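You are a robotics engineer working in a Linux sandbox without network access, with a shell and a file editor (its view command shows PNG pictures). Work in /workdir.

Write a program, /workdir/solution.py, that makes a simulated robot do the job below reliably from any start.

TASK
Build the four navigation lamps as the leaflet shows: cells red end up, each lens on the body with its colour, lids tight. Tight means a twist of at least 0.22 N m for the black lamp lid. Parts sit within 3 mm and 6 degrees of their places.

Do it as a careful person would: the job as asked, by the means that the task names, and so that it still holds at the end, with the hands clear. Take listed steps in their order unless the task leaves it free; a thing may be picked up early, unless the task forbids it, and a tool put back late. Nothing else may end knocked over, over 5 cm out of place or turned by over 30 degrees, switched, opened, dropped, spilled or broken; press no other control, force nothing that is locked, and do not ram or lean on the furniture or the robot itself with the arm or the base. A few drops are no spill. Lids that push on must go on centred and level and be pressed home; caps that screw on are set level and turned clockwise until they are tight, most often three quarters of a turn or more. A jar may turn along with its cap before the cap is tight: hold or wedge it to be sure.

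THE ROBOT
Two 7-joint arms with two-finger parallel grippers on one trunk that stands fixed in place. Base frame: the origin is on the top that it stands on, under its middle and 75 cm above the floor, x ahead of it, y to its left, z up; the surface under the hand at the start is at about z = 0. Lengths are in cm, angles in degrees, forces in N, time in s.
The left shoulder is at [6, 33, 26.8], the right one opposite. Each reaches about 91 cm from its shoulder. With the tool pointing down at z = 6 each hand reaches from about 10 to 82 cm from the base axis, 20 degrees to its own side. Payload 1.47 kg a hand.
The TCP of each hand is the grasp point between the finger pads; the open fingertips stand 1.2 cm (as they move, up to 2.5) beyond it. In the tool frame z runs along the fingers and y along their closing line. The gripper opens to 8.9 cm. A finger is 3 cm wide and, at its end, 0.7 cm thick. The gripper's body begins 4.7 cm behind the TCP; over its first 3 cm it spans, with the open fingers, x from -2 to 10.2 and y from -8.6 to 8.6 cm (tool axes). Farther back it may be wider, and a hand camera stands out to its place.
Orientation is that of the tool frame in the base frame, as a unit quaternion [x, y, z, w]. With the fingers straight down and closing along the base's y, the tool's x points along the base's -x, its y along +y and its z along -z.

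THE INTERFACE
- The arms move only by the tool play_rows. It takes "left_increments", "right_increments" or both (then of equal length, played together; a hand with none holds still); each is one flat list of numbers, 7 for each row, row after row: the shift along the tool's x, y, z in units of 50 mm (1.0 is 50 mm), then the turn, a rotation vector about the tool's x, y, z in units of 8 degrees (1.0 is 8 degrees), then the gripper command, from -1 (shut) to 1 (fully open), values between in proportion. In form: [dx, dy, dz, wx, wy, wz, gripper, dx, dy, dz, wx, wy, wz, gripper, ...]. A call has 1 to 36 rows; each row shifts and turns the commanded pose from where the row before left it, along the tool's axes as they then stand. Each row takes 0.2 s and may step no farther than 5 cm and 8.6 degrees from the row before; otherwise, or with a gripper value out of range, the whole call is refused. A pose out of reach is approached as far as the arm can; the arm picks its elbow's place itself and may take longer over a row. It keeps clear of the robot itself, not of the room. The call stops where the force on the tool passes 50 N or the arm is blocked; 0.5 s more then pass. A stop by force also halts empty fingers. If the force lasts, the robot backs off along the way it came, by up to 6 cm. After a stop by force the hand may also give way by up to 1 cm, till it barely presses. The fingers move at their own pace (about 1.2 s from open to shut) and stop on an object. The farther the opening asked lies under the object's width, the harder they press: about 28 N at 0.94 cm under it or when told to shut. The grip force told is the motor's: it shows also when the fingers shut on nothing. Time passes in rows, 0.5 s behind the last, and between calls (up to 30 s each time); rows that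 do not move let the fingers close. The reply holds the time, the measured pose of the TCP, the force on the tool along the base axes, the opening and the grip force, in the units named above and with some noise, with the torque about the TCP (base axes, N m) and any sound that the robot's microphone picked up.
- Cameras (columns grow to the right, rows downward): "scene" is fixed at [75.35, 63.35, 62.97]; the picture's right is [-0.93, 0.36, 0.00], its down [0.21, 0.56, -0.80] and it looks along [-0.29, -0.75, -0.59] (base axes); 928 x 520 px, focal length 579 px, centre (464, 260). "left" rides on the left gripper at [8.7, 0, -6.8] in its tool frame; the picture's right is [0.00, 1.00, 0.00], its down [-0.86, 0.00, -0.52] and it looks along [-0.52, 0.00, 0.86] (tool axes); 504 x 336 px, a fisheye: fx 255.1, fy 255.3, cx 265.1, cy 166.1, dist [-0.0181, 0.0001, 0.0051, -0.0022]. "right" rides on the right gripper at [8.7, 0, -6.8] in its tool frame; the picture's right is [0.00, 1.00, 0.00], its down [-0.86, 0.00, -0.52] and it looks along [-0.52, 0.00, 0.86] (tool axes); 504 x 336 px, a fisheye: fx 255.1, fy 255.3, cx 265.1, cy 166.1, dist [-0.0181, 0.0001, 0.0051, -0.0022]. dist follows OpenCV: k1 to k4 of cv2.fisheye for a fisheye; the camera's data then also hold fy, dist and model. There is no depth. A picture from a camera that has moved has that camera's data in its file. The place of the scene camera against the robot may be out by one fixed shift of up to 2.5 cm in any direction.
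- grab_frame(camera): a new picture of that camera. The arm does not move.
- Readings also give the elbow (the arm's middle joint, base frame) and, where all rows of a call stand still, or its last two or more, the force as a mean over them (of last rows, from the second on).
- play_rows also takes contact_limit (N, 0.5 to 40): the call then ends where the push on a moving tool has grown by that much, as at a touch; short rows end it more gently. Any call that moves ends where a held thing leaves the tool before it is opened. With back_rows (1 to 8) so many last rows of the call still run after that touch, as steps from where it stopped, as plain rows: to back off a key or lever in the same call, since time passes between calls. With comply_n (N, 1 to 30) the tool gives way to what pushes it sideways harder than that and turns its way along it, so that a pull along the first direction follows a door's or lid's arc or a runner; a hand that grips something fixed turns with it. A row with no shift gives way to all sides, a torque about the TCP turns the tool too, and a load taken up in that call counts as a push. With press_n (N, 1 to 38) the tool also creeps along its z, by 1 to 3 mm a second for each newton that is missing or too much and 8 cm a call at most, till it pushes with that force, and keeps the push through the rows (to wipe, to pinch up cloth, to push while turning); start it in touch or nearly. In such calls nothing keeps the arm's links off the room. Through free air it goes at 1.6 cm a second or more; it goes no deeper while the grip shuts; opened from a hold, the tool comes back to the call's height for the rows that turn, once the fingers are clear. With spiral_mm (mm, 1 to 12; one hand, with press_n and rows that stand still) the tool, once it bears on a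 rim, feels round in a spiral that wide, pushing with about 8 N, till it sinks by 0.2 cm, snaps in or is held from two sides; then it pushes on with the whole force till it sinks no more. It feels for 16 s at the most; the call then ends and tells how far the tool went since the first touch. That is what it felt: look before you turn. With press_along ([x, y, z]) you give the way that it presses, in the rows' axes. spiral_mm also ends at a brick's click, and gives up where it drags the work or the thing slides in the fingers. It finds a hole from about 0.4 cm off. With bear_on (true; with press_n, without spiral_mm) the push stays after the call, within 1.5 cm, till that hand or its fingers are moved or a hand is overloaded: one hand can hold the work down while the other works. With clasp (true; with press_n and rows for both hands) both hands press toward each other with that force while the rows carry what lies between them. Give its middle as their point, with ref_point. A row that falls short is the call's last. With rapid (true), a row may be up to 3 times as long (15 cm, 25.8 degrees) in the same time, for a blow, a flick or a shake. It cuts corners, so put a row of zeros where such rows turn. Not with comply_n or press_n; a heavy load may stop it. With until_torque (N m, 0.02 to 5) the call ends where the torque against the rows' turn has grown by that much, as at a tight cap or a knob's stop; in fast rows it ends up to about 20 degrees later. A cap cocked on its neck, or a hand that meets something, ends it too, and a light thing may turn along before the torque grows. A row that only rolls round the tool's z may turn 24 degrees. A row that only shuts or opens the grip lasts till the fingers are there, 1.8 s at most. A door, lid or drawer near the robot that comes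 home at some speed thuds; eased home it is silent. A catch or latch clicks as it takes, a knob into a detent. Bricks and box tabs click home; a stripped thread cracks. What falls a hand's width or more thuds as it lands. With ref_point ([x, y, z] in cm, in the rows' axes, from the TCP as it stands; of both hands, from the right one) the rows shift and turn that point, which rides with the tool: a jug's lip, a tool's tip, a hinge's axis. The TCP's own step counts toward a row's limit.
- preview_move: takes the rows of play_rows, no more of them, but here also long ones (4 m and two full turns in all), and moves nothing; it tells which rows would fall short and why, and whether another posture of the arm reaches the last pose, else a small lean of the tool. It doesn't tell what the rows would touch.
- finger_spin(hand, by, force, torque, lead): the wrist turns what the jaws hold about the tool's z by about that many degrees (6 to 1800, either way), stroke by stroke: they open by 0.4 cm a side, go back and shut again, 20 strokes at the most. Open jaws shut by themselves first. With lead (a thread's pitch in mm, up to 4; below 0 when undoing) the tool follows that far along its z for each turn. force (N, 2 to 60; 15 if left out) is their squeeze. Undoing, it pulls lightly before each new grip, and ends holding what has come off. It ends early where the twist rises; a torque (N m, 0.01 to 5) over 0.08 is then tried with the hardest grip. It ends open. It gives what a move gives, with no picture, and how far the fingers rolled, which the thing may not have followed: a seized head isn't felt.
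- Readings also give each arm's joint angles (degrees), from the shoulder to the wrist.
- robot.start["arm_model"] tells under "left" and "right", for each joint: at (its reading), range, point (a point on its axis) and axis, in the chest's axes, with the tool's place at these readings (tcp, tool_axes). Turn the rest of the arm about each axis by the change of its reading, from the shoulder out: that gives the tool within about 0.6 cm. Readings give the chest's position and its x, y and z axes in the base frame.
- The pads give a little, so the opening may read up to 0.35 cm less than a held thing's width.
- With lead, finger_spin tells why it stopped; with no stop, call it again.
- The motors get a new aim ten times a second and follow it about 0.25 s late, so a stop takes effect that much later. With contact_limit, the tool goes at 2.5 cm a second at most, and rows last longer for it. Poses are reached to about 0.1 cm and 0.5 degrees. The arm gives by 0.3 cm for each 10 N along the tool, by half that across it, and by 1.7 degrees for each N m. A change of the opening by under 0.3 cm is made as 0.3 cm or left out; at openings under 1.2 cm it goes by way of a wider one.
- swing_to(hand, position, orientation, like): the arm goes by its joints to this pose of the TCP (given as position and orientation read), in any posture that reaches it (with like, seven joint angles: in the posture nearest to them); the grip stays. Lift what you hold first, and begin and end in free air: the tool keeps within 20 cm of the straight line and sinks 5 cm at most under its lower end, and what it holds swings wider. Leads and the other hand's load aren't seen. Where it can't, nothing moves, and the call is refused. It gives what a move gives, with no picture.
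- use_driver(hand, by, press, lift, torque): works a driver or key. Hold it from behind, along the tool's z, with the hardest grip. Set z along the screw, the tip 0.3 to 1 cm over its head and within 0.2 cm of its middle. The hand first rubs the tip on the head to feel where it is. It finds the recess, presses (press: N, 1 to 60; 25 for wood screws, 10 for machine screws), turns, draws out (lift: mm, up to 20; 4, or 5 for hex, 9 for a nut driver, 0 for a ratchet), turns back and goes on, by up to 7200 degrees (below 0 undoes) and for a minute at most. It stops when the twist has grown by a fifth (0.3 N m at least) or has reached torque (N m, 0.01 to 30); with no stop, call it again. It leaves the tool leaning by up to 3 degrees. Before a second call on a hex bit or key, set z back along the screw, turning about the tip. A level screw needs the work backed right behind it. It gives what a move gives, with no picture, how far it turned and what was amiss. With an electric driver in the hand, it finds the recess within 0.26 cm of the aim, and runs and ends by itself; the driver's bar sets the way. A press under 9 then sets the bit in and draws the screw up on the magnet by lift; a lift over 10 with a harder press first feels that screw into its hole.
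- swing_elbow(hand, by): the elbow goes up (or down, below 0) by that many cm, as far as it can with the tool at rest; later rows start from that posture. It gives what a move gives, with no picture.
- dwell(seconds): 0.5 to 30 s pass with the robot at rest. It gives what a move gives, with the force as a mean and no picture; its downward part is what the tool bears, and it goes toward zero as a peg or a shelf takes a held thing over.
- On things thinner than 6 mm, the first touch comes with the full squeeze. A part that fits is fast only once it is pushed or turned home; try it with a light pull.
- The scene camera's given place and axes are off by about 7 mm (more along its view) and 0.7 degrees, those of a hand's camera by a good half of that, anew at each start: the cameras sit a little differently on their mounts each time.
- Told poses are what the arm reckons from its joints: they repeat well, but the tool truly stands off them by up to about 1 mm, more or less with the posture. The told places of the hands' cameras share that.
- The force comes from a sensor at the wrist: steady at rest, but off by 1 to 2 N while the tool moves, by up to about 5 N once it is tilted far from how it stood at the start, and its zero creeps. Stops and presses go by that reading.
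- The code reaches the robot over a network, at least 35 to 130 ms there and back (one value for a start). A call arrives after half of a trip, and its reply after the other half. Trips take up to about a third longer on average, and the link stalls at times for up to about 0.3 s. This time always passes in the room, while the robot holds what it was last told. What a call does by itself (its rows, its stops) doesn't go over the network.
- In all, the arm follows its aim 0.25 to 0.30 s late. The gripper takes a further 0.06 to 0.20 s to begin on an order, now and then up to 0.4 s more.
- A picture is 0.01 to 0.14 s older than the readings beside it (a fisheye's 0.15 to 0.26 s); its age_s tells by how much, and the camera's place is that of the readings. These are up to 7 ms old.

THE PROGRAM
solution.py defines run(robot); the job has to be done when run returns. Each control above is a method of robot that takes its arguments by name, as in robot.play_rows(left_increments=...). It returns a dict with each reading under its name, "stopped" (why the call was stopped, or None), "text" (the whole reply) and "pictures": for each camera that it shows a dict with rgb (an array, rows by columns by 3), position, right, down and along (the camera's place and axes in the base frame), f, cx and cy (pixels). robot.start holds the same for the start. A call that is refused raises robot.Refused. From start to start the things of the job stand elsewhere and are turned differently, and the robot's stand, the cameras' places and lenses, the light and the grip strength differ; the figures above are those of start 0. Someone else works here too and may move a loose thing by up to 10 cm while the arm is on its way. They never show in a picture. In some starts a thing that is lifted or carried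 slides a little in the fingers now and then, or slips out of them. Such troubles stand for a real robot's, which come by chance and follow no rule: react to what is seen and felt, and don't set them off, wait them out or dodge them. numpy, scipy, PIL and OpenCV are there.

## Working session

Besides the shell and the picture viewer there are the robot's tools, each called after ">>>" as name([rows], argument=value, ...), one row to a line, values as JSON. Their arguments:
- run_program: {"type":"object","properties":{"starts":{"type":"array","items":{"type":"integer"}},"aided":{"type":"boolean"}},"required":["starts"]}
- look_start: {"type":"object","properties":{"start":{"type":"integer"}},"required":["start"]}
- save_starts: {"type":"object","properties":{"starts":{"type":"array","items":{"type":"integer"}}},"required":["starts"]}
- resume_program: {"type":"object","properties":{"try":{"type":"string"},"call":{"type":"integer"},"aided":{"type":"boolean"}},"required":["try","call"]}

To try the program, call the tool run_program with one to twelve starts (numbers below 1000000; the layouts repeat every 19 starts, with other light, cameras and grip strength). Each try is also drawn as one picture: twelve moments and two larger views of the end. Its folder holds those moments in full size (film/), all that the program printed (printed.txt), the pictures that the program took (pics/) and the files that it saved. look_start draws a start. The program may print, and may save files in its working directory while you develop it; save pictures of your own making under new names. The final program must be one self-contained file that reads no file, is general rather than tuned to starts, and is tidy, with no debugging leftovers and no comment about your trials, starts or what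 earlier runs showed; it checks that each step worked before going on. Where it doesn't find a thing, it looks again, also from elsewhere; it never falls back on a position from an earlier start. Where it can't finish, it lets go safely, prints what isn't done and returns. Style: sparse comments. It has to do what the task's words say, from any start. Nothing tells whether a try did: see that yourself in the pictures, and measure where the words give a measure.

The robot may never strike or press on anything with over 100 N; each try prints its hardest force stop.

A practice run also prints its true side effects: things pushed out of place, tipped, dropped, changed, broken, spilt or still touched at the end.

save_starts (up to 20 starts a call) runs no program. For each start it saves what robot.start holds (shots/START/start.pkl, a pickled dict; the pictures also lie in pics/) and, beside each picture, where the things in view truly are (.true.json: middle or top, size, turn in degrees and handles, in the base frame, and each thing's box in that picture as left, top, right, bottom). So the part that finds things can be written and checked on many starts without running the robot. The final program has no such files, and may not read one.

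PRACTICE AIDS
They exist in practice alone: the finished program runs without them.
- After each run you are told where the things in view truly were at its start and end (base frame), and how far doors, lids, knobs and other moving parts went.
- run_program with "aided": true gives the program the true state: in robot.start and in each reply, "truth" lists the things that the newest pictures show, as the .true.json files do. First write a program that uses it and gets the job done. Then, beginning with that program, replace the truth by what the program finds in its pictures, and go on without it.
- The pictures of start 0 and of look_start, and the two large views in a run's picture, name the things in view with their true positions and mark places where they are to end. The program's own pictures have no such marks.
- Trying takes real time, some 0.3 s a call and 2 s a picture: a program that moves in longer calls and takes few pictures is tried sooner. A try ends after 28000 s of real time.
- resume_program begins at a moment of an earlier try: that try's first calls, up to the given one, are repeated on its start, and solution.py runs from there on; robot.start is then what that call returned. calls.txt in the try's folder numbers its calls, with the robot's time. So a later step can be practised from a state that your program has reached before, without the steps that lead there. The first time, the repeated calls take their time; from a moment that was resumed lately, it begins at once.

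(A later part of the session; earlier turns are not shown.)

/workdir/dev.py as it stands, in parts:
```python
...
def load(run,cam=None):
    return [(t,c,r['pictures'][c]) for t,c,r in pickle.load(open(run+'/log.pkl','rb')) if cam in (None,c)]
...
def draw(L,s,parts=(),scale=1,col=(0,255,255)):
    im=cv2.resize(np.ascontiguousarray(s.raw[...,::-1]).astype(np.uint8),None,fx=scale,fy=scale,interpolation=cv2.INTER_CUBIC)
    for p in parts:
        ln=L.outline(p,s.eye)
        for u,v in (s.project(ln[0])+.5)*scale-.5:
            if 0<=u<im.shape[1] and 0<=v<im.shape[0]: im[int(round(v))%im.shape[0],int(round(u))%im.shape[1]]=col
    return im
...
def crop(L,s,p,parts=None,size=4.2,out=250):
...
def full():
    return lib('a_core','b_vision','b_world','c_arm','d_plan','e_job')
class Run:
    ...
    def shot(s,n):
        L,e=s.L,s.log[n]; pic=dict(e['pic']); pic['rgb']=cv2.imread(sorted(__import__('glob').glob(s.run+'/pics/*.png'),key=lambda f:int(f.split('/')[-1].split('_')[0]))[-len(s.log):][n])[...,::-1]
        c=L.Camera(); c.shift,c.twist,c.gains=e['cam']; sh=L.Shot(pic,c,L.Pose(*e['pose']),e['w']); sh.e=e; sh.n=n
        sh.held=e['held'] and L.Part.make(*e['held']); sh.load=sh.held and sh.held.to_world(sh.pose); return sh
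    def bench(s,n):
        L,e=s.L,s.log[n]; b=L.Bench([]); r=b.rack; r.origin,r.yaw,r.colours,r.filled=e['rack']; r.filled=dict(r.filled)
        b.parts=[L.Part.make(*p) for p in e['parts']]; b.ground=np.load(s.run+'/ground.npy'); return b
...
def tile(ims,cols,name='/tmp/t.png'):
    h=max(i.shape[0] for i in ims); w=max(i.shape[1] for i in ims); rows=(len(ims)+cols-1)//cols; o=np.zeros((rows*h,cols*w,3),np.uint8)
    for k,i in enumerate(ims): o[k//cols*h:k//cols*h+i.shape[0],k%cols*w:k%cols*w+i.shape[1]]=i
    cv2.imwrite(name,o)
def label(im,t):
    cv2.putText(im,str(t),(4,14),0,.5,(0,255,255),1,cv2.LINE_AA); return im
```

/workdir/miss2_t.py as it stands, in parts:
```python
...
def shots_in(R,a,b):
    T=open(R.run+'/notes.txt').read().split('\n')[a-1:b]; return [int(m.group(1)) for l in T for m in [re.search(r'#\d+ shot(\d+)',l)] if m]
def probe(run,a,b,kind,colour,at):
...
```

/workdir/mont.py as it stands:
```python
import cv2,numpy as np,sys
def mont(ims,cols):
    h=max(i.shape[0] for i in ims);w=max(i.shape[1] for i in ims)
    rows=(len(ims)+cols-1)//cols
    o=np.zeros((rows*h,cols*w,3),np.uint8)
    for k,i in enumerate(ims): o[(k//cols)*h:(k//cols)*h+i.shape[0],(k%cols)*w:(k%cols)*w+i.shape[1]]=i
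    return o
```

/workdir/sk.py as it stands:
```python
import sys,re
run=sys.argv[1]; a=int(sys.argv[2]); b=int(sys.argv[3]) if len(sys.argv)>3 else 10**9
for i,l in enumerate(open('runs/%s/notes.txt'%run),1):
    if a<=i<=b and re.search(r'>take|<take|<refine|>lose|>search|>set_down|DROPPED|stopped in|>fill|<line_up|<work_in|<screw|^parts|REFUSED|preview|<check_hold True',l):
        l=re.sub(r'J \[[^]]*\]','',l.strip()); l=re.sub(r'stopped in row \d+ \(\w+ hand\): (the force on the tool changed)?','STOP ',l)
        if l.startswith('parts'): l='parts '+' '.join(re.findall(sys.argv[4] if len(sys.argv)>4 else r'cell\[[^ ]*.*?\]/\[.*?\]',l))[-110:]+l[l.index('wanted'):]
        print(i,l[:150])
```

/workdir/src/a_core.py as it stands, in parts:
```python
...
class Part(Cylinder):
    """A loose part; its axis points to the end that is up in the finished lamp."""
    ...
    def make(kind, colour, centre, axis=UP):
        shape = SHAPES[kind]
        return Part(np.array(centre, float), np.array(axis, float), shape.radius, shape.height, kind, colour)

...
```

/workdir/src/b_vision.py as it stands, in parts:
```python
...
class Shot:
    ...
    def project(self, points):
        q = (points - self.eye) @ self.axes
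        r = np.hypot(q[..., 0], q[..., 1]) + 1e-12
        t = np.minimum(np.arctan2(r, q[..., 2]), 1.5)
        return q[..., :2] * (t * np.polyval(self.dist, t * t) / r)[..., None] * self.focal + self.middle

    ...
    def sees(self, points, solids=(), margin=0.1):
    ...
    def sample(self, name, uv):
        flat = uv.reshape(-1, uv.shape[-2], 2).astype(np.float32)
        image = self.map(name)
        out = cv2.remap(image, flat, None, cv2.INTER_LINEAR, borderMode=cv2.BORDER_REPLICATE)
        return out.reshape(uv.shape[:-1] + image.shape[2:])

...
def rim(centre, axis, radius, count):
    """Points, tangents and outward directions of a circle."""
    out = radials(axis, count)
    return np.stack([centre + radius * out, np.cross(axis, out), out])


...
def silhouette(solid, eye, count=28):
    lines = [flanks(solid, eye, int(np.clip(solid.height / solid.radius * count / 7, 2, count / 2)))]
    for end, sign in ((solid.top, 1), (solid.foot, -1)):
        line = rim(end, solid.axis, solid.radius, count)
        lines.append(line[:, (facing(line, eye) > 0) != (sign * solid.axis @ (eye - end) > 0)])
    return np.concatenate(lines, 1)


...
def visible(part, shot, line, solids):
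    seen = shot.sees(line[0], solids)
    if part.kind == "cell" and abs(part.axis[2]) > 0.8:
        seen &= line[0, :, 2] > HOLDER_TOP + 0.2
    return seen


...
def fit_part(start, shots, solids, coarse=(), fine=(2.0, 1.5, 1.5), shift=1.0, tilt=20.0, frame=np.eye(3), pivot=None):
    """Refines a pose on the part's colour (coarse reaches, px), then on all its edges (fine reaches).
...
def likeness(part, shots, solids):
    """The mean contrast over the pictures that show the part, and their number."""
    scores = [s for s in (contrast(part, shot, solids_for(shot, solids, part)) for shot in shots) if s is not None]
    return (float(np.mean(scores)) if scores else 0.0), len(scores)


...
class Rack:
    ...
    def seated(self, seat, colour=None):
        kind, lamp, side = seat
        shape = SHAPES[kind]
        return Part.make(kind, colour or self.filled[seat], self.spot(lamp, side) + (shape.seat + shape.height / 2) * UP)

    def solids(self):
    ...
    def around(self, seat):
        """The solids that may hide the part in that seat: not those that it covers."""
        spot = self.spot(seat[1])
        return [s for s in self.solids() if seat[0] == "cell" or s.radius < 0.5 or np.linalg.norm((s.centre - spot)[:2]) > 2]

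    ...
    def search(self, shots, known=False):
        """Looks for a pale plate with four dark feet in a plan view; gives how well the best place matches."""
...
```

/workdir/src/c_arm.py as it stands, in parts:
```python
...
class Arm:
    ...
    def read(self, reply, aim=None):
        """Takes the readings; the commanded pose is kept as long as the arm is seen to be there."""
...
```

View /workdir/v/a.png

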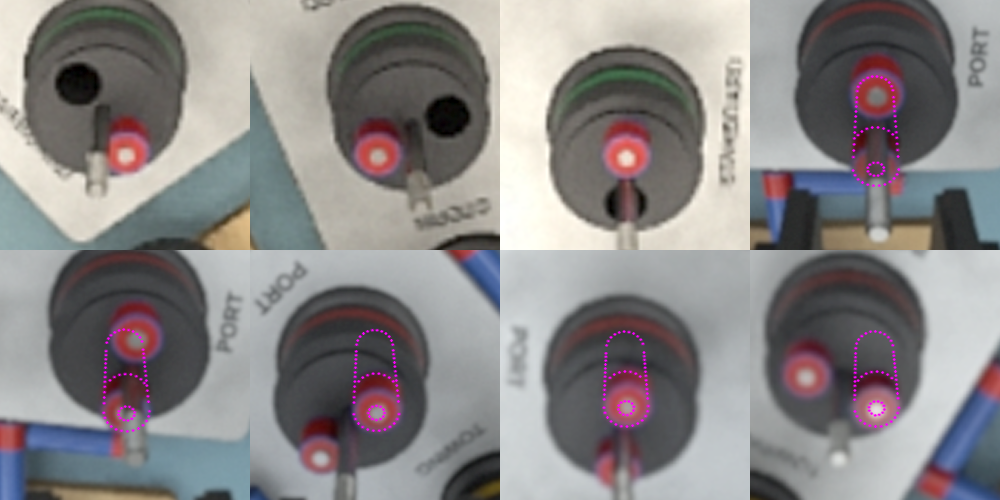

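```bash
cd /workdir && cat > t1.py <<'E'
from dev import *
import sys
L=full(); np.set_printoptions(precision=2,suppress=True,linewidth=150)
R=Run(L,'030_start212'); ns=[74,75,76,77,78,79]
shots=[R.shot(n) for n in ns]; B=R.bench(76); seat=('cell',0,-1); home=B.rack.seated(seat,'blue'); so=B.rack.around(seat)
for sel in ([0],[0,1],[0,1,2],[2],[3],[4],[5],[3,4,5]):
    sh=[shots[i] for i in sel]
    g,a=L.fit_part(home,sh,so,(3,2,1.5),(),(0.05,0.05,0.2),2.0)
    print(sel,g.centre-home.centre,a,[int(L.visible(home,s,L.silhouette(home,s.eye),so).sum()) for s in sh])
E
python t1.py; grep -h "fits confirm (cell" runs/02[4-9]_*/notes.txt runs/030_*/notes.txt | grep -o "n [0-9]* held" | sort | uniq -c
```

```text
[0] [0.   0.   0.03] 0.0 [14]
[0, 1] [ 0.02 -0.01  0.09] 0.10714285714285714 [14, 14]
[0, 1, 2] [-0.02  0.01  0.17] 0.23529411764705882 [14, 14, 21]
[2] [-0.02  0.    0.18] 0.42857142857142855 [21]
[3] [0.02 0.02 0.16] 0.2608695652173913 [21]
[4] [-0.03  0.    0.19] 0.47058823529411764 [20]
[5] [ 0.01 -0.01  0.1 ] 0.6 [15]
[3, 4, 5] [-0.01  0.02  0.33] 0.5 [21, 20, 15]
    316 n 1 held
      1 n 11 held
     12 n 2 held
      3 n 3 held
```

```bash
cd /workdir && cat > well_t.py <<'E'
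from dev import *
import sys,glob
L=full(); np.set_printoptions(precision=2,suppress=True,linewidth=150)
rows=[]
for run in sorted(sum([glob.glob('runs/%s_start*'%p) for p in sys.argv[1:]],[])):
    try: R=Run(L,run)
    except Exception: continue
    files=sorted(glob.glob(run+'/pics/*.png'),key=lambda f:int(f.split('/')[-1].split('_')[0]))[-len(R.log):]
    for n,e in enumerate(R.log):
        f=e['rack'][3]
        if any(k[0]!='cell' for k in f) or len(f)>=8: break
        if e['tag'] not in ('confirm','search_near','line_up'): continue
        s=R.shot(n); B=R.bench(n)
        last=R.log[min(n+4,len(R.log)-1)]['rack'][3]
        for seat in [('cell',l,q) for l in range(4) for q in (-1,1)]:
            home=B.rack.seated(seat,'blue')
            if np.linalg.norm(s.eye-home.top)>28: continue
            if seat not in f and seat in last and e['tag']!='confirm': continue
            so=[o for o in B.rack.solids() if np.linalg.norm(o.centre-home.centre)>0.01]+([s.load] if s.load else [])
            pts=L.rim(home.top,L.UP,0.46,16)[0]; ok=s.sees(pts,so)
            if ok.mean()<0.3: continue
            uv=s.project(pts[ok])[None]
            tgt=e['tag']=='confirm' and seat not in f and seat in last and np.linalg.norm((np.array(e['pose'][0])-home.centre)[:2])<0.8
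            if e['tag']=='confirm' and seat not in f and seat in last and not tgt: continue
            rows.append((run[5:],n,seat,seat in f or tgt,ok.mean(),s.sample('cell',uv).mean(),s.sample('red',uv).mean(),s.sample('blue',uv).mean()))
pickle.dump(rows,open('v/well.pkl','wb'))
for full_ in (True,False):
    A=np.array([r[4:] for r in rows if r[3]==full_]); print(full_,len(A)); print(np.percentile(A[:,1:],[0,0.5,1,2,5,50,95,98,99,99.5,100],axis=0).T)
print([ (r[0],r[1],r[2],round(r[4],2),round(r[5],2)) for r in sorted([r for r in rows if r[3]],key=lambda r:r[5])[:8]])
print([ (r[0],r[1],r[2],round(r[4],2),round(r[5],2)) for r in sorted([r for r in rows if not r[3]],key=lambda r:-r[5])[:8]])
E
time python well_t.py 027 028
```

```text
True 811
[[0.93 0.98 0.99 1.   1.   1.   1.   1.   1.   1.   1.  ]
 [0.   0.11 0.21 0.37 0.77 0.99 1.   1.   1.   1.   1.  ]
 [0.   0.   0.   0.   0.   0.   0.   0.   0.01 0.01 0.08]]
False 718
[[0.   0.   0.   0.   0.   0.   0.02 0.04 0.06 0.09 0.45]
 [0.   0.   0.   0.   0.   0.   0.   0.   0.   0.   0.  ]
 [0.   0.   0.   0.   0.   0.   0.   0.   0.   0.02 0.45]]
[('027_start218', 56, ('cell', 2, -1), np.float64(1.0), np.float32(0.93)), ('027_start212', 36, ('cell', 0, 1), np.float64(1.0), np.float32(0.95)), ('027_start218', 57, ('cell', 2, -1), np.float64(1.0), np.float32(0.97)), ('028_start236', 50, ('cell', 2, 1), np.float64(1.0), np.float32(0.98)), ('027_start215', 59, ('cell', 2, -1), np.float64(1.0), np.float32(0.98)), ('027_start225', 56, ('cell', 2, -1), np.float64(1.0), np.float32(0.99)), ('028_start243', 46, ('cell', 0, 1), np.float64(0.38), np.float32(0.99)), ('027_start212', 55, ('cell', 2, -1), np.float64(1.0), np.float32(0.99))]
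[('028_start243', 36, ('cell', 1, -1), np.float64(0.5), np.float32(0.45)), ('027_start210', 31, ('cell', 0, -1), np.float64(0.38), np.float32(0.2)), ('027_start215', 29, ('cell', 2, -1), np.float64(1.0), np.float32(0.12)), ('027_start214', 30, ('cell', 2, 1), np.float64(1.0), np.float32(0.1)), ('028_start234', 41, ('cell', 1, -1), np.float64(1.0), np.float32(0.08)), ('027_start219', 30, ('cell', 1, 1), np.float64(1.0), np.float32(0.08)), ('027_start212', 35, ('cell', 0, -1), np.float64(0.31), np.float32(0.07)), ('027_start215', 39, ('cell', 3, -1), np.float64(1.0), np.float32(0.07))]
real	0m14.758s
user	0m12.790s
sys	0m1.603s
```

```bash
cd /workdir && for k in ring lens lid; do echo $k; grep -h "fits confirm (\(.* \)\?$k\[" runs/02[4-9]_*/notes.txt runs/030_*/notes.txt | grep -v "fits confirm (cell" | python -c "
import sys,re,numpy as np,collections
T=[l for l in sys.stdin if re.search(r'fits confirm \((\w+ )?$k\[',l)]
a=[float(re.search(r'\] ([\d.]+)\) best',l).group(1)) for l in T]; n=[int(re.search(r' n (\d+) held',l).group(1)) for l in T]
print(len(a),np.percentile(a,[0,1,2,5,10,25,50]).round(2),sorted(collections.Counter(n).items()))
"; done; grep -n "fits confirm" runs/02[4-9]_*/notes.txt runs/030_*/notes.txt | grep -v " n [123] held" | cut -c1-230
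```

```text
ring
177 [0.3  0.38 0.39 0.42 0.66 0.78 0.83] [(1, 141), (5, 32), (6, 1), (11, 2), (14, 1)]
lens
141 [0.66 0.7  0.72 0.73 0.77 0.8  0.84] [(1, 141)]
lid
134 [0.81 0.83 0.83 0.85 0.89 0.91 0.94] [(1, 134)]
runs/030_start20/notes.txt:990:   fits confirm (ring[53.02, -3.56, 7.61]/[0.001, -0.092, 0.996] 0.88) best (ring[53.02, -3.56, 7.61]/[0.001, -0.092, 0.996] 0.88) n 5 held None filled 11
runs/030_start20/notes.txt:1032:   fits confirm (ring[52.99, -3.53, 7.6]/[-0.018, -0.069, 0.997] 0.81) best (ring[52.97, -3.56, 7.53]/[-0.007, -0.103, 0.995] 0.84) n 5 held None filled 11
runs/030_start20/notes.txt:1074:   fits confirm (ring[53.0, -3.53, 7.61]/[-0.022, -0.078, 0.997] 0.83) best (ring[52.96, -3.56, 7.53]/[-0.023, -0.097, 0.995] 0.84) n 5 held None filled 11
runs/030_start20/notes.txt:1116:   fits confirm (ring[52.94, -3.52, 7.58]/[-0.02, -0.082, 0.996] 0.85) best (ring[52.95, -3.5, 7.61]/[-0.019, -0.091, 0.996] 0.86) n 5 held None filled 11
runs/030_start20/notes.txt:1166:   fits confirm (ring[52.99, -3.52, 7.62]/[-0.018, -0.086, 0.996] 0.89) best (ring[52.99, -3.52, 7.62]/[-0.018, -0.086, 0.996] 0.89) n 5 held None filled 11
runs/030_start20/notes.txt:1208:   fits confirm (ring[52.95, -3.55, 7.59]/[-0.01, -0.092, 0.996] 0.89) best (ring[52.95, -3.55, 7.59]/[-0.01, -0.092, 0.996] 0.89) n 5 held None filled 11
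runs/030_start20/notes.txt:1250:   fits confirm (ring[52.94, -3.53, 7.64]/[-0.035, -0.073, 0.997] 0.85) best (ring[52.94, -3.53, 7.6]/[-0.038, -0.102, 0.994] 0.86) n 5 held None filled 11
runs/030_start20/notes.txt:1292:   fits confirm (ring[52.98, -3.53, 7.6]/[-0.029, -0.083, 0.996] 0.89) best (ring[52.98, -3.53, 7.6]/[-0.029, -0.083, 0.996] 0.89) n 5 held None filled 11
runs/030_start20/notes.txt:1334:   fits confirm (ring[52.95, -3.53, 7.58]/[-0.016, -0.092, 0.996] 0.83) best (ring[52.95, -3.53, 7.58]/[-0.016, -0.092, 0.996] 0.83) n 11 held None filled 11
runs/030_start20/notes.txt:1376:   fits confirm (ring[52.93, -3.52, 7.61]/[-0.035, -0.071, 0.997] 0.85) best (ring[52.92, -3.55, 7.56]/[-0.03, -0.081, 0.996] 0.89) n 5 held None filled 11
runs/030_start20/notes.txt:1426:   fits confirm (ring[52.93, -3.53, 7.62]/[-0.021, -0.089, 0.996] 0.87) best (ring[52.93, -3.53, 7.62]/[-0.021, -0.089, 0.996] 0.87) n 5 held None filled 11
runs/030_start20/notes.txt:1468:   fits confirm (ring[52.93, -3.52, 7.62]/[-0.039, -0.077, 0.996] 0.84) best (ring[52.9, -3.54, 7.56]/[-0.04, -0.094, 0.995] 0.84) n 5 held None filled 11
runs/030_start20/notes.txt:1511:   fits confirm (ring[52.94, -3.52, 7.62]/[-0.019, -0.094, 0.995] 0.87) best (ring[52.94, -3.52, 7.62]/[-0.019, -0.094, 0.995] 0.87) n 5 held None filled 11
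runs/030_start20/notes.txt:1553:   fits confirm (ring[52.93, -3.53, 7.57]/[-0.008, -0.082, 0.997] 0.87) best (ring[52.93, -3.53, 7.57]/[-0.008, -0.082, 0.997] 0.87) n 5 held None filled 11
runs/030_start20/notes.txt:1595:   fits confirm (ring[52.89, -3.52, 7.6]/[-0.023, -0.083, 0.996] 0.89) best (ring[52.89, -3.52, 7.59]/[-0.017, -0.102, 0.995] 0.90) n 5 held None filled 11
runs/030_start20/notes.txt:1638:   fits confirm (ring[52.92, -3.53, 7.61]/[-0.017, -0.098, 0.995] 0.92) best (ring[52.92, -3.53, 7.61]/[-0.017, -0.098, 0.995] 0.92) n 6 held None filled 11
runs/030_start20/notes.txt:1680:   fits confirm (ring[52.91, -3.54, 7.56]/[-0.027, -0.085, 0.996] 0.91) best (ring[52.91, -3.54, 7.56]/[-0.027, -0.085, 0.996] 0.91) n 5 held None filled 11
runs/030_start20/notes.txt:1722:   fits confirm (ring[52.91, -3.53, 7.59]/[-0.034, -0.079, 0.996] 0.85) best (ring[52.91, -3.53, 7.59]/[-0.034, -0.079, 0.996] 0.85) n 11 held None filled 11
runs/030_start20/notes.txt:1773:   fits confirm (ring[52.95, -3.54, 7.62]/[-0.003, -0.091, 0.996] 0.85) best (ring[52.95, -3.54, 7.62]/[-0.003, -0.091, 0.996] 0.85) n 5 held None filled 11
runs/030_start212/notes.txt:443:   fits confirm (cell[56.99, -9.04, 4.46]/[0.003, 0.0, 1.0] 0.00) best (cell[56.76, -9.7, 4.92]/[0.149, 0.218, 0.965] 0.56) n 11 held None filled 4
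runs/030_start26/notes.txt:1013:   fits confirm (ring[51.65, -1.32, 7.63]/[-0.026, -0.002, 1.0] 0.54) best (ring[51.66, -1.33, 8.88]/[0.014, 0.01, 1.0] 0.66) n 14 held None filled 10
runs/030_start36/notes.txt:1149:   fits confirm (ring[50.68, -13.74, 7.41]/[-0.008, -0.003, 1.0] 0.47) best (ring[50.69, -13.71, 6.23]/[0.006, 0.001, 1.0] 0.85) n 5 held None filled 11
runs/030_start36/notes.txt:1211:   fits confirm (ring[50.66, -13.72, 7.47]/[-0.002, -0.013, 1.0] 0.43) best (ring[50.63, -13.71, 6.21]/[0.004, -0.006, 1.0] 0.87) n 5 held None filled 11
runs/030_start36/notes.txt:1264:   fits confirm (ring[50.68, -13.75, 7.46]/[-0.009, 0.001, 1.0] 0.44) best (ring[50.68, -13.77, 6.23]/[-0.0, 0.004, 1.0] 0.87) n 5 held None filled 11
runs/030_start36/notes.txt:1308:   fits confirm (ring[50.68, -13.74, 7.36]/[0.008, -0.002, 1.0] 0.37) best (ring[50.71, -13.71, 6.2]/[0.006, -0.002, 1.0] 0.82) n 5 held None filled 11
runs/030_start36/notes.txt:1352:   fits confirm (ring[50.67, -13.72, 7.4]/[-0.014, -0.006, 1.0] 0.40) best (ring[50.68, -13.72, 6.19]/[0.007, -0.002, 1.0] 0.86) n 5 held None filled 11
runs/030_start36/notes.txt:1396:   fits confirm (ring[50.69, -13.77, 7.5]/[-0.002, -0.012, 1.0] 0.41) best (ring[50.64, -13.78, 6.21]/[0.005, -0.004, 1.0] 0.88) n 5 held None filled 11
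runs/030_start36/notes.txt:1440:   fits confirm (ring[50.67, -13.77, 7.47]/[0.023, 0.01, 1.0] 0.44) best (ring[50.62, -13.8, 6.21]/[-0.001, 0.011, 1.0] 0.88) n 5 held None filled 11
runs/030_start36/notes.txt:1484:   fits confirm (ring[50.68, -13.77, 7.48]/[-0.003, -0.007, 1.0] 0.30) best (ring[50.67, -13.76, 6.22]/[0.009, 0.003, 1.0] 0.85) n 5 held None filled 11
runs/030_start36/notes.txt:1528:   fits confirm (ring[50.72, -13.81, 7.45]/[-0.003, -0.007, 1.0] 0.41) best (ring[50.71, -13.82, 6.2]/[0.002, -0.002, 1.0] 0.85) n 5 held None filled 11
runs/030_start36/notes.txt:1572:   fits confirm (ring[50.68, -13.81, 7.38]/[0.008, 0.004, 1.0] 0.38) best (ring[50.72, -13.78, 6.23]/[0.002, 0.002, 1.0] 0.86) n 5 held None filled 11
runs/030_start36/notes.txt:1616:   fits confirm (ring[50.69, -13.81, 7.43]/[-0.001, -0.008, 1.0] 0.38) best (ring[50.68, -13.82, 6.19]/[0.004, -0.003, 1.0] 0.87) n 5 held None filled 11
runs/030_start36/notes.txt:1669:   fits confirm (ring[50.69, -13.8, 7.38]/[-0.003, -0.007, 1.0] 0.46) best (ring[50.72, -13.8, 6.21]/[-0.002, 0.004, 1.0] 0.81) n 5 held None filled 11
runs/030_start36/notes.txt:1713:   fits confirm (ring[50.7, -13.82, 7.51]/[0.009, 0.002, 1.0] 0.42) best (ring[50.64, -13.83, 6.22]/[0.008, -0.001, 1.0] 0.88) n 5 held None filled 11
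runs/030_start36/notes.txt:1766:   fits confirm (ring[50.68, -13.8, 7.43]/[0.007, -0.0, 1.0] 0.44) best (ring[50.66, -13.8, 6.19]/[0.006, -0.009, 1.0] 0.88) n 5 held None filled 11
runs/030_start36/notes.txt:1810:   fits confirm (ring[50.69, -13.81, 7.5]/[-0.011, -0.008, 1.0] 0.41) best (ring[50.64, -13.82, 6.21]/[0.003, 0.0, 1.0] 0.87) n 5 held None filled 11
runs/030_start36/notes.txt:1863:   fits confirm (ring[50.7, -13.84, 7.52]/[-0.01, -0.005, 1.0] 0.41) best (ring[50.65, -13.86, 6.23]/[0.003, 0.014, 1.0] 0.88) n 5 held None filled 11
```

```bash
cd /workdir && python sk.py 030_start26 600 1150 'ring\[[^ ]*.*?\]/\[.*?\]' | grep -v "STOP\|refine" | cut -c1-170 | tail -42
```

```text
797 <work_in True
804 >fill ((ring 0 0))
805 >take ((right ring[49.11, -39.1, 1.61]/[-0.002, 0.027, 1.0] P[49.11, -39.04, 3.67] y180 l2 5.58 0))
822 <take True
831 <line_up 210
836 <work_in True
843 >fill ((ring 3 0))
844 >take ((right ring[38.24, -27.14, 1.13]/[-0.29, 0.012, 0.957] P[37.51, -27.11, 3.48] y180 l7 5.58 0))
859 <take True
863 >DROPPED ring P[51.58, -1.3, 15.64] y-120 l24 seat [51.61 -1.29  6.95]
865 >search_near (right [51.58, -1.3, 15.64])
874 parts ring[56.99, -15.74, 1.71]/[0.011, -0.014, -1.0] ring[57.89, -15.8, 3.56]/[0.006, -0.786, 0.618]wanted []
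875 >take ((right ring[57.89, -15.8, 3.56]/[0.006, -0.786, 0.618] P[56.98, -13.82, 6.08] y-180 l38 3.00 0))
878 >search_near (right [57.89, -15.8, 3.56])
887 parts ring[56.99, -15.74, 1.71]/[0.011, -0.014, -1.0]wanted [('ring', 'white', 1)]
888 <take False
889 >take ((right ring[56.99, -15.74, 1.71]/[0.011, -0.014, -1.0] P[57.83, -15.21, 3.77] y-150 l1 4.68 0))
904 <take True
907 >set_down (right (ring 3 0))
916 >take ((right ring[42.04, -8.15, 0.61]/[-0.003, -0.005, -1.0] P[42.04, -7.71, 3.08] y-90 l35 5.58 0))
931 <take True
934 >set_down (right (ring 3 0))
943 >take ((right ring[39.76, -14.08, 1.89]/[0.003, 1.0, -0.001] P[39.76, -12.97, 3.47] y-90 l35 5.58 0))
946 >search_near (right [39.76, -14.08, 1.89])
958 parts ring[39.59, -15.66, 0.51]/[0.01, 0.002, 1.0]wanted [('ring', 'white', 1)]
959 <take False
960 >take ((right ring[39.59, -15.66, 0.51]/[0.01, 0.002, 1.0] P[39.61, -15.66, 2.57] y-150 l1 5.58 0))
977 <take True
986 <line_up 210
991 <work_in True
1003 >search_near (right [51.62, -1.32, 7.57])
1012 parts ring[51.66, -1.33, 8.88]/[0.014, 0.01, 1.0]wanted [('ring', 'white', 1)]
1014 >take ((right ring[51.66, -1.33, 8.88]/[0.014, 0.01, 1.0] P[51.69, -1.31, 10.94] y-150 l1 5.58 0))
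1031 <take True
1040 <line_up 210
1045 <work_in True
1052 >fill ((ring 1 0))
1053 >search_all (0)
1098 parts wanted [('ring', 'white', 1)]
1099 >search_all (20)
1144 parts wanted [('ring', 'white', 1)]
1146 >fill ((lens 0 0))
```

```bash
cd /workdir && cat > t2.py <<'E'
from miss2_t import *
import sys
CASES=[('030_start212',3339,'ring','white',(38,-20,2.6)),('030_start23',1505,'ring','white',(61.6,33.8,2.7)),('030_start27',1274,'ring','white',(60.9,-14.2,1.4)),
('030_start27',1405,'lens','white',(44.5,-15.1,2.6)),('030_start27',1684,'lens','red',(55.7,4.5,7.5)),('030_start30',1285,'ring','white',(31.2,-4.8,0.7)),('030_start26',2170,'lid','black',(50.2,15.8,3.5)),
('030_start36',1983,'lens','red',(53,-8.5,3.8)),('030_start35',1600,'lens','white',(29.4,17.4,2.6)),('030_start35',1600,'lens','red',(49.6,3.2,3.5)),('030_start35',1600,'lens','yellow',(45.6,7.8,7.8))]
if __name__=='__main__':
    ims=[]
    for run,line,kind,col,at in CASES:
        R=Run(L,run); ns=shots_in(R,line-110,line); p=L.Part.make(kind,col,at)
        sh=[R.shot(n) for n in ns]; sh=[s for s in sh if s.sees(np.array([at],float))[0]]; sh.sort(key=lambda s:np.linalg.norm(s.eye-at))
        seen=[]; 
        for s in sh:
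            if all(np.linalg.norm(s.eye-t.eye)>6 for t in seen): seen.append(s)
        print(run,kind,col,[(s.n,round(np.linalg.norm(s.eye-at))) for s in seen[:6]])
        for k in range(3): ims.append(label(crop(L,seen[k],p,[],7,200),'%s %s %d'%(run[9:],kind,seen[k].n)) if k<len(seen) else np.zeros((200,200,3),np.uint8))
    tile(ims,6,'v/a.png')
E
python t2.py
```

```text
030_start212 ring white [(507, 12), (505, 21), (476, 28), (508, 28), (509, 28), (482, 30)]
030_start23 ring white [(199, 28), (200, 28), (198, 28), (203, 34), (226, 36), (223, 39)]
030_start27 ring white [(193, 31), (186, 31), (212, 32), (213, 36), (190, 36), (207, 36)]
030_start27 lens white [(240, 30), (241, 32), (239, 35), (219, 37), (227, 37), (218, 39)]
030_start27 lens red [(285, 23), (292, 25), (304, 27), (305, 28), (276, 29), (278, 30)]
030_start30 ring white [(201, 32), (208, 40), (224, 40), (215, 42), (206, 43), (220, 48)]
030_start26 lid black [(357, 30), (356, 30), (334, 31), (343, 35), (351, 40), (353, 45)]
030_start36 lens red [(324, 26), (347, 27), (325, 28), (326, 28), (346, 30), (345, 31)]
030_start35 lens white [(281, 27), (279, 29), (280, 30), (283, 33), (282, 41), (309, 42)]
030_start35 lens red [(288, 28), (295, 29), (287, 31), (307, 33), (281, 35), (279, 38)]
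030_start35 lens yellow [(308, 24), (309, 26), (295, 28), (281, 29), (307, 30), (279, 31)]
```

View /workdir/v/a.png

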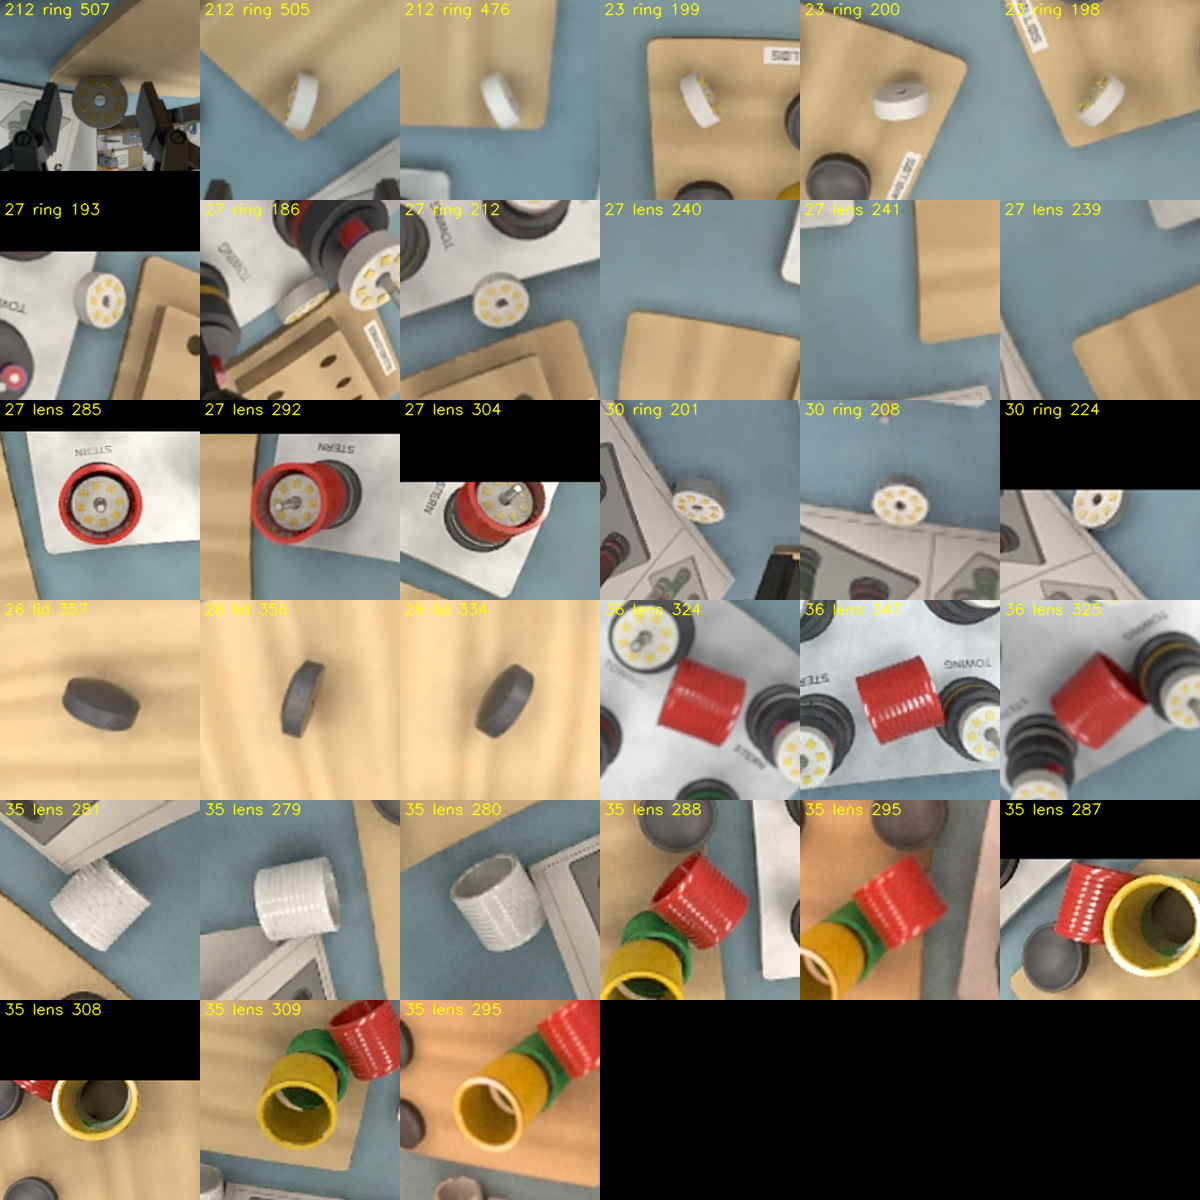

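```bash
cd /workdir && cat > t3.py <<'E'
from t2 import *
import time
def searches(R,a,b):
    T=open(R.run+'/notes.txt').read().split('\n'); out=[]; st=None
    for i,l in enumerate(T[a-1:b],a):
        if re.search('>search_(near|all)',l): st=(i,l.strip()[:12])
        if l.startswith('parts') and st: out.append((st[1],st[0],i)); st=None
    return out
for k,(run,line,kind,col,at) in enumerate(CASES):
    if len(sys.argv)>1 and str(k) not in sys.argv[1:]: continue
    R=Run(L,run); S=searches(R,line-125,line); print('==',k,run,kind,col,at,S)
    for name,a,b in S[-2:-1]: probe(run,a,b,kind,col,at)
E
python t3.py 0 1 2 5 6 7 8 9 10 2>&1 | cut -c1-170
```

```text
== 0 030_start212 ring white (38, -20, 2.6) [('>search_near', 3221, 3231), ('>search_all ', 3234, 3267), ('>search_all ', 3268, 3307), ('>search_near', 3323, 3336)]
030_start212 [491, 492, 493, 494, 495, 496, 497, 498, 499, 500, 501, 502, 503, 504]
  guess [ 38. -20.   3.] [0. 0. 1.] 6 -> [ 37.92 -19.99   2.67] [-0.05 -0.02  1.  ] 0.84 (0.43852663040161133, 6) []
  guess [ 37.5  -20.     2.49] [1. 0. 0.] 6 -> [ 37.99 -19.92   2.62] [0.87 0.49 0.  ] 1.46 (0.7340534726778666, 6) []
  found [array([ 37.99, -19.92,   2.62])]
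== 1 030_start23 ring white (61.6, 33.8, 2.7) [('>search_near', 1400, 1410), ('>search_all ', 1413, 1467), ('>search_all ', 1468, 1504)]
030_start23 [201, 202, 203, 204, 205, 206, 207, 208, 209, 210, 211, 212, 213, 214]
  guess [61.5 34.   1.1] [0. 0. 1.] 6 -> [61.79 33.65  2.61] [ 0.23 -0.47  0.85] 0.98 (0.5999368727207184, 6) []
  guess [64.  35.5  1.1] [0. 0. 1.] 6 -> [63.9  35.86  0.23] [-0.19 -0.02  0.98] 0.63 (0.3004128634929657, 6) []
  guess [61.5 34.   1.1] [0. 0. 1.] 6 -> [61.79 33.65  2.61] [ 0.23 -0.47  0.85] 0.98 (0.5999368727207184, 6) []
  guess [64.  35.5  1.1] [0. 0. 1.] 6 -> [63.9  35.86  0.23] [-0.19 -0.02  0.98] 0.63 (0.3004128634929657, 6) []
  guess [61.5 34.   3. ] [0. 0. 1.] 6 -> [61.71 33.74  2.78] [ 0.29 -0.44  0.85] 0.89 (0.5149437785148621, 6) []
  guess [61.5  34.    2.49] [ 0.5  -0.87  0.  ] 6 -> [61.65 33.77  2.69] [ 0.48 -0.88  0.  ] 1.44 (0.6898105492194494, 6) []
  found [array([61.65, 33.77,  2.69])]
== 2 030_start27 ring white (60.9, -14.2, 1.4) [('>search_all ', 1189, 1233), ('>search_all ', 1234, 1273)]
030_start27 [187, 188, 189, 190, 191, 192, 193, 194, 195, 196, 197, 198, 199, 200]
  guess [ 58.  -11.5   1.1] [0. 0. 1.] 6 -> [ 58.27 -11.18   1.18] [ 0.48 -0.02 -0.88] 0.98 (0.6912829875946045, 6) []
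  found []
== 5 030_start30 ring white (31.2, -4.8, 0.7) [('>search_all ', 1202, 1241), ('>search_all ', 1242, 1284)]
030_start30 [202, 203, 204, 205, 206, 207, 208, 209, 210, 211, 212, 213, 214, 215]
  guess [32.  -5.   1.1] [0. 0. 1.] 5 -> [31.16 -4.87  0.6 ] [0.02 0.01 1.  ] 1.61 (0.7298845052719116, 5) []
  found [array([31.16, -4.87,  0.6 ])]
== 6 030_start26 lid black (50.2, 15.8, 3.5) [('>search_all ', 2103, 2169)]
== 7 030_start36 lens red (53, -8.5, 3.8) [('>search_near', 1890, 1899), ('>search_all ', 1900, 1945), ('>search_all ', 1946, 1982)]
030_start36 [327, 328, 329, 330, 331, 332, 333, 334, 335, 336, 337, 338, 339, 340]
  guess [53.  -8.5  2.8] [0. 0. 1.] 6 -> [53.08 -8.58  3.89] [0.24 0.05 0.97] 0.94 (0.6145833849906921, 5) []
  guess [53.  -8.5  3.4] [0. 1. 0.] 6 -> [53.   -8.47  3.71] [-0.18  0.98  0.  ] 1.55 (0.857306182384491, 5) [2.55]
  found []
== 8 030_start35 lens white (29.4, 17.4, 2.6) [('>search_near', 1493, 1508), ('>search_all ', 1511, 1562), ('>search_all ', 1563, 1599)]
030_start35 [282, 283, 284, 285, 286, 287, 288, 289, 290, 291, 292, 293, 294, 295]
  guess [29.5 17.   2.8] [0. 0. 1.] 6 -> [29.62 17.41  3.03] [ 0.02 -0.3   0.95] 1.00 (0.5714198102553686, 6) []
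  guess [27.  15.   2.8] [0. 0. 1.] 6 -> [27.57 14.63  3.23] [ 0.06 -0.01  1.  ] 0.68 (0.38876616458098096, 6) []
  guess [28.  18.   3.4] [-0.87  0.5   0.  ] 6 -> [29.39 17.52  2.65] [-1.   -0.02 -0.  ] 1.47 (0.8087831139564514, 6) []
  guess [29.  14.5  3.4] [0. 1. 0.] 6 -> [29.04 14.58  3.55] [0.06 1.   0.02] 0.81 (0.43188576648632687, 6) []
  found [array([29.39, 17.52,  2.65])]
== 9 030_start35 lens red (49.6, 3.2, 3.5) [('>search_near', 1493, 1508), ('>search_all ', 1511, 1562), ('>search_all ', 1563, 1599)]
030_start35 [282, 283, 284, 285, 286, 287, 288, 289, 290, 291, 292, 293, 294, 295]
  guess [50.   3.   2.8] [0. 0. 1.] 4 -> [49.51  2.99  3.36] [-0.02  0.04  1.  ] 0.85 (0.49038296192884445, 4) []
  guess [51.5  0.5  2.8] [0. 0. 1.] 5 -> [51.18  1.14  3.15] [-0.22  0.22  0.95] 0.47 (0.1671214908361435, 5) []
  guess [49.5  3.   3.4] [0.87 0.5  0.  ] 4 -> [49.62  3.32  3.53] [0.78 0.62 0.02] 1.44 (0.7705049961805344, 4) []
  found [array([49.62,  3.32,  3.53])]
== 10 030_start35 lens yellow (45.6, 7.8, 7.8) [('>search_near', 1493, 1508), ('>search_all ', 1511, 1562), ('>search_all ', 1563, 1599)]
030_start35 [282, 283, 284, 285, 286, 287, 288, 289, 290, 291, 292, 293, 294, 295]
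  guess [45.5  7.5  3.4] [0.5  0.87 0.  ] 6 -> [46.4   7.06  4.9 ] [ 0.72  0.69 -0.07] 0.65 (0.3025021056334178, 6) []
  found []
```

```bash
cd /workdir && cp -r src src_030 && ls runs | sed 's/_start.*//' | uniq -c | tr '\n' ' '; python - <<'E'
import pickle,glob
for r in sorted(glob.glob('runs/0[12]*_start*'))+sorted(glob.glob('runs/030_start*')):
    try: T=open(r+'/notes.txt').read()
    except: continue
    if 'DROPPED' in T:
        log=pickle.load(open(r+'/log.pkl','rb')); print(r[5:],T.count('DROPPED'),log[-1]['truth'] is not None,end='; ')
E
python sk.py 030_start212 3100 3340 'ring\[[^ ]*.*?\]/\[.*?\]' | cut -c1-170 | tail -32
```

```text
      1 002       1 003       1 004       1 005       1 006       1 007       1 008       1 009       2 011       4 012       6 013       3 014       1 015       1 016      12 017       1 018       1 019      12 020       8 021       6 022      10 023      10 024       1 025       1 026      12 027       8 028      10 029      12 030 021_start22 4 True; 021_start23 1 True; 021_start25 4 True; 021_start27 4 True; 021_start28 4 True; 021_start30 1 True; 021_start31 1 True; 021_start35 1 True; 022_start1 5 True; 022_start102 5 True; 022_start103 9 True; 022_start14 4 True; 022_start17 6 True; 022_start4 4 True; 023_start19 2 True; 023_start22 4 True; 023_start23 4 True; 023_start24 4 True; 023_start25 4 True; 023_start27 4 True; 023_start28 4 True; 023_start30 4 True; 023_start31 4 True; 023_start35 2 True; 029_start19 4 True; 029_start200 1 True; 029_start206 1 True; 029_start212 1 True; 029_start214 1 True; 029_start23 4 True; 029_start27 4 True; 029_start30 4 True; 029_start34 1 True; 029_start35 1 True; 030_start20 14 True; 030_start200 14 True; 030_start206 11 True; 030_start212 13 True; 030_start214 13 True; 030_start23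 14 True; 030_start26 13 True; 030_start27 12 True; 030_start30 13 True; 030_start32 14 True; 030_start35 11 True; 030_start36 12 True; 3139 >DROPPED ring P[41.13, -12.66, 15.15] y-171 l0 seat [47.03 -7.54  7.05]
3141 >search_near (right [41.13, -12.66, 15.15])
3150 parts ring[32.34, -21.33, 1.64]/[-0.09, 0.996, -0.018]wanted []
3151 >take ((right ring[32.34, -21.33, 1.64]/[-0.09, 0.996, -0.018] P[32.33, -21.29, 3.57] y-85 l1 5.58 0))
3158 <refine ring[32.43, -21.32, 1.77]/[-0.075, 0.997, 0.021]
3163 <refine ring[32.44, -21.33, 1.78]/[-0.08, 0.997, 0.016]
3166 <take True
3169 >set_down (right (ring 1 0))
3175 #1273 r t1795 P[38.03, -20.07, 4.58] y-150 l1 err [ 0.06 -0.05  0.44] w 3.53 F [-0.4 -0.9  1.4]  STOP  by as much as was asked; the commanded pose now
3178 >take ((right ring[37.94, -20.03, 2.79]/[0.867, 0.499, 0.005] P[38.9, -19.48, 4.38] y-150 l35 5.58 0))
3185 <refine ring[37.91, -19.96, 2.65]/[0.862, 0.507, -0.009]
3192 >lose ((right ring[37.91, -19.96, 2.65]/[0.862, 0.507, -0.009] P[38.9, -19.48, 4.38] y-150 l35 5.58 0))
3193 >search_near (right [37.91, -19.96, 2.65])
3203 parts ring[37.9, -19.97, 2.59]/[0.865, 0.501, -0.034]wanted []
3205 <take False
3206 >take ((right ring[37.9, -19.97, 2.59]/[0.865, 0.501, -0.034] P[38.91, -19.38, 4.14] y-150 l37 5.58 0))
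3213 <refine ring[37.93, -19.97, 2.68]/[0.864, 0.504, 0.022]
3220 >lose ((right ring[37.93, -19.97, 2.68]/[0.864, 0.504, 0.022] P[38.91, -19.38, 4.14] y-150 l37 5.58 0))
3221 >search_near (right [37.93, -19.97, 2.68])
3231 parts wanted [('ring', 'white', 1)]
3233 <take False
3234 >search_all (0)
3267 parts wanted [('ring', 'white', 1)]
3268 >search_all (20)
3307 parts ring[37.99, -19.92, 2.62]/[0.869, 0.494, 0.004]wanted []
3308 >take ((right ring[37.99, -19.92, 2.62]/[0.869, 0.494, 0.004] P[38.95, -19.38, 4.21] y-150 l35 5.58 0))
3315 <refine ring[37.9, -19.99, 2.67]/[0.863, 0.506, -0.014]
3322 >lose ((right ring[37.9, -19.99, 2.67]/[0.863, 0.506, -0.014] P[38.95, -19.38, 4.21] y-150 l35 5.58 0))
3323 >search_near (right [37.9, -19.99, 2.67])
3336 parts wanted [('ring', 'white', 1)]
3338 <take False
3340 >fill ((lens 0 0))
```

```bash
cd /workdir && sed -n '3178,3192p;3213,3220p;3315,3322p' runs/030_start212/notes.txt | cut -c1-200 | sed 's/J \[[^]]*\]//'; cat > t1.py <<'E'
from miss2_t import *
R=Run(L,'030_start212'); ns=shots_in(R,3178,3192); print(ns)
p=L.Part.make('ring','white',(37.91,-19.96,2.65),(0.862,0.507,-0.009)); B=R.bench(ns[-1]); so=B.rack.solids()
ims=[]
for n in ns:
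    s=R.shot(n); print(n,L.likeness(p,[s],so)); ims.append(draw(L,s,[p]))
tile(ims,3,'v/a.png')
E
python t1.py
```

```text
 >take ((right ring[37.94, -20.03, 2.79]/[0.867, 0.499, 0.005] P[38.9, -19.48, 4.38] y-150 l35 5.58 0))
  #1277 r t1802 P[37.88, -19.89, 15.06] y-82 l0 err [-0.06  0.14 -0.04] w 5.51 F [-0.2 -1.4  0.4]   
  #1278 shot465
  #1279 r t1806 P[38.84, -19.41, 9.29] y-150 l35 err [-0.06  0.07 -0.  ] w 5.51 F [-0.7 -1.2  0.4]   
  #1280 shot466
  >refine (ring[37.94, -20.03, 2.79]/[0.867, 0.499, 0.005] (shot465 shot466))
   fit ring[37.91, -19.96, 2.65]/[0.862, 0.507, -0.009] 0.69
  <refine ring[37.91, -19.96, 2.65]/[0.862, 0.507, -0.009]
  #1281 r t1810 P[38.83, -19.38, 4.21] y-150 l36 err [-0.05  0.01 -0.02] w 5.51 F [-0.3 -1.2  0.6]   
  #1282 shot467
  >refine (ring[37.91, -19.96, 2.65]/[0.862, 0.507, -0.009] (shot465 shot466 shot467))
   fit ring[37.93, -19.98, 2.65]/[0.869, 0.494, 0.003] 0.63
  #1283 r t1811 P[38.83, -19.38, 4.21] y-150 l36 err [-0.05  0.01 -0.02] w 5.51 F [-0.4 -1.5  0.6]   
  #1284 r t1812 P[38.88, -19.37, 9.3] y-150 l35 err [-0.02  0.11  0.01] w 5.51 F [-0.3 -0.9  0.4]   
  >lose ((right ring[37.91, -19.96, 2.65]/[0.862, 0.507, -0.009] P[38.9, -19.48, 4.38] y-150 l35 5.58 0))
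  <refine ring[37.93, -19.97, 2.68]/[0.864, 0.504, 0.022]
  #1298 r t1841 P[38.88, -19.42, 4.24] y-149 l34 err [ 0.02  0.01 -0.05] w 5.59 F [-0.2 -1.   0.7]   
  #1299 shot473
  >refine (ring[37.93, -19.97, 2.68]/[0.864, 0.504, 0.022] (shot471 shot472 shot473))
   fit ring[37.94, -20.0, 2.68]/[0.87, 0.493, 0.02] 0.60
  #1300 r t1842 P[38.89, -19.42, 4.25] y-149 l34 err [ 0.03  0.01 -0.04] w 5.59 F [-0.5 -1.1  0.7]   
  #1301 r t1843 P[38.85, -19.34, 9.05] y-150 l37 err [-0.06  0.04 -0.04] w 5.59 F [-0.3 -0.9  0.1]   
  >lose ((right ring[37.93, -19.97, 2.68]/[0.864, 0.504, 0.022] P[38.91, -19.38, 4.14] y-150 l37 5.58 0))
  <refine ring[37.9, -19.99, 2.67]/[0.863, 0.506, -0.014]
  #1381 r t2005 P[38.91, -19.48, 4.08] y-150 l36 err [ 0.03 -0.06 -0.16] w 5.59 F [-0.2 -0.9  0.4]   
  #1382 shot507
  >refine (ring[37.9, -19.99, 2.67]/[0.863, 0.506, -0.014] (shot505 shot506 shot507))
   fit ring[37.92, -19.99, 2.67]/[0.866, 0.501, -0.011] 0.63
  #1383 r t2006 P[38.91, -19.48, 4.09] y-150 l36 err [ 0.03 -0.06 -0.15] w 5.59 F [-0.5 -0.9  0.4]   
  #1384 r t2007 P[38.89, -19.43, 8.99] y-150 l34 err [-0.06 -0.05 -0.13] w 5.59 F [-0.6 -1.3  0. ]   
  >lose ((right ring[37.9, -19.99, 2.67]/[0.863, 0.506, -0.014] P[38.95, -19.38, 4.21] y-150 l35 5.58 0))
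[465, 466, 467]
465 (0.887721061706543, 1)
466 (0.8404041528701782, 1)
467 (0.06497049331665039, 1)
```

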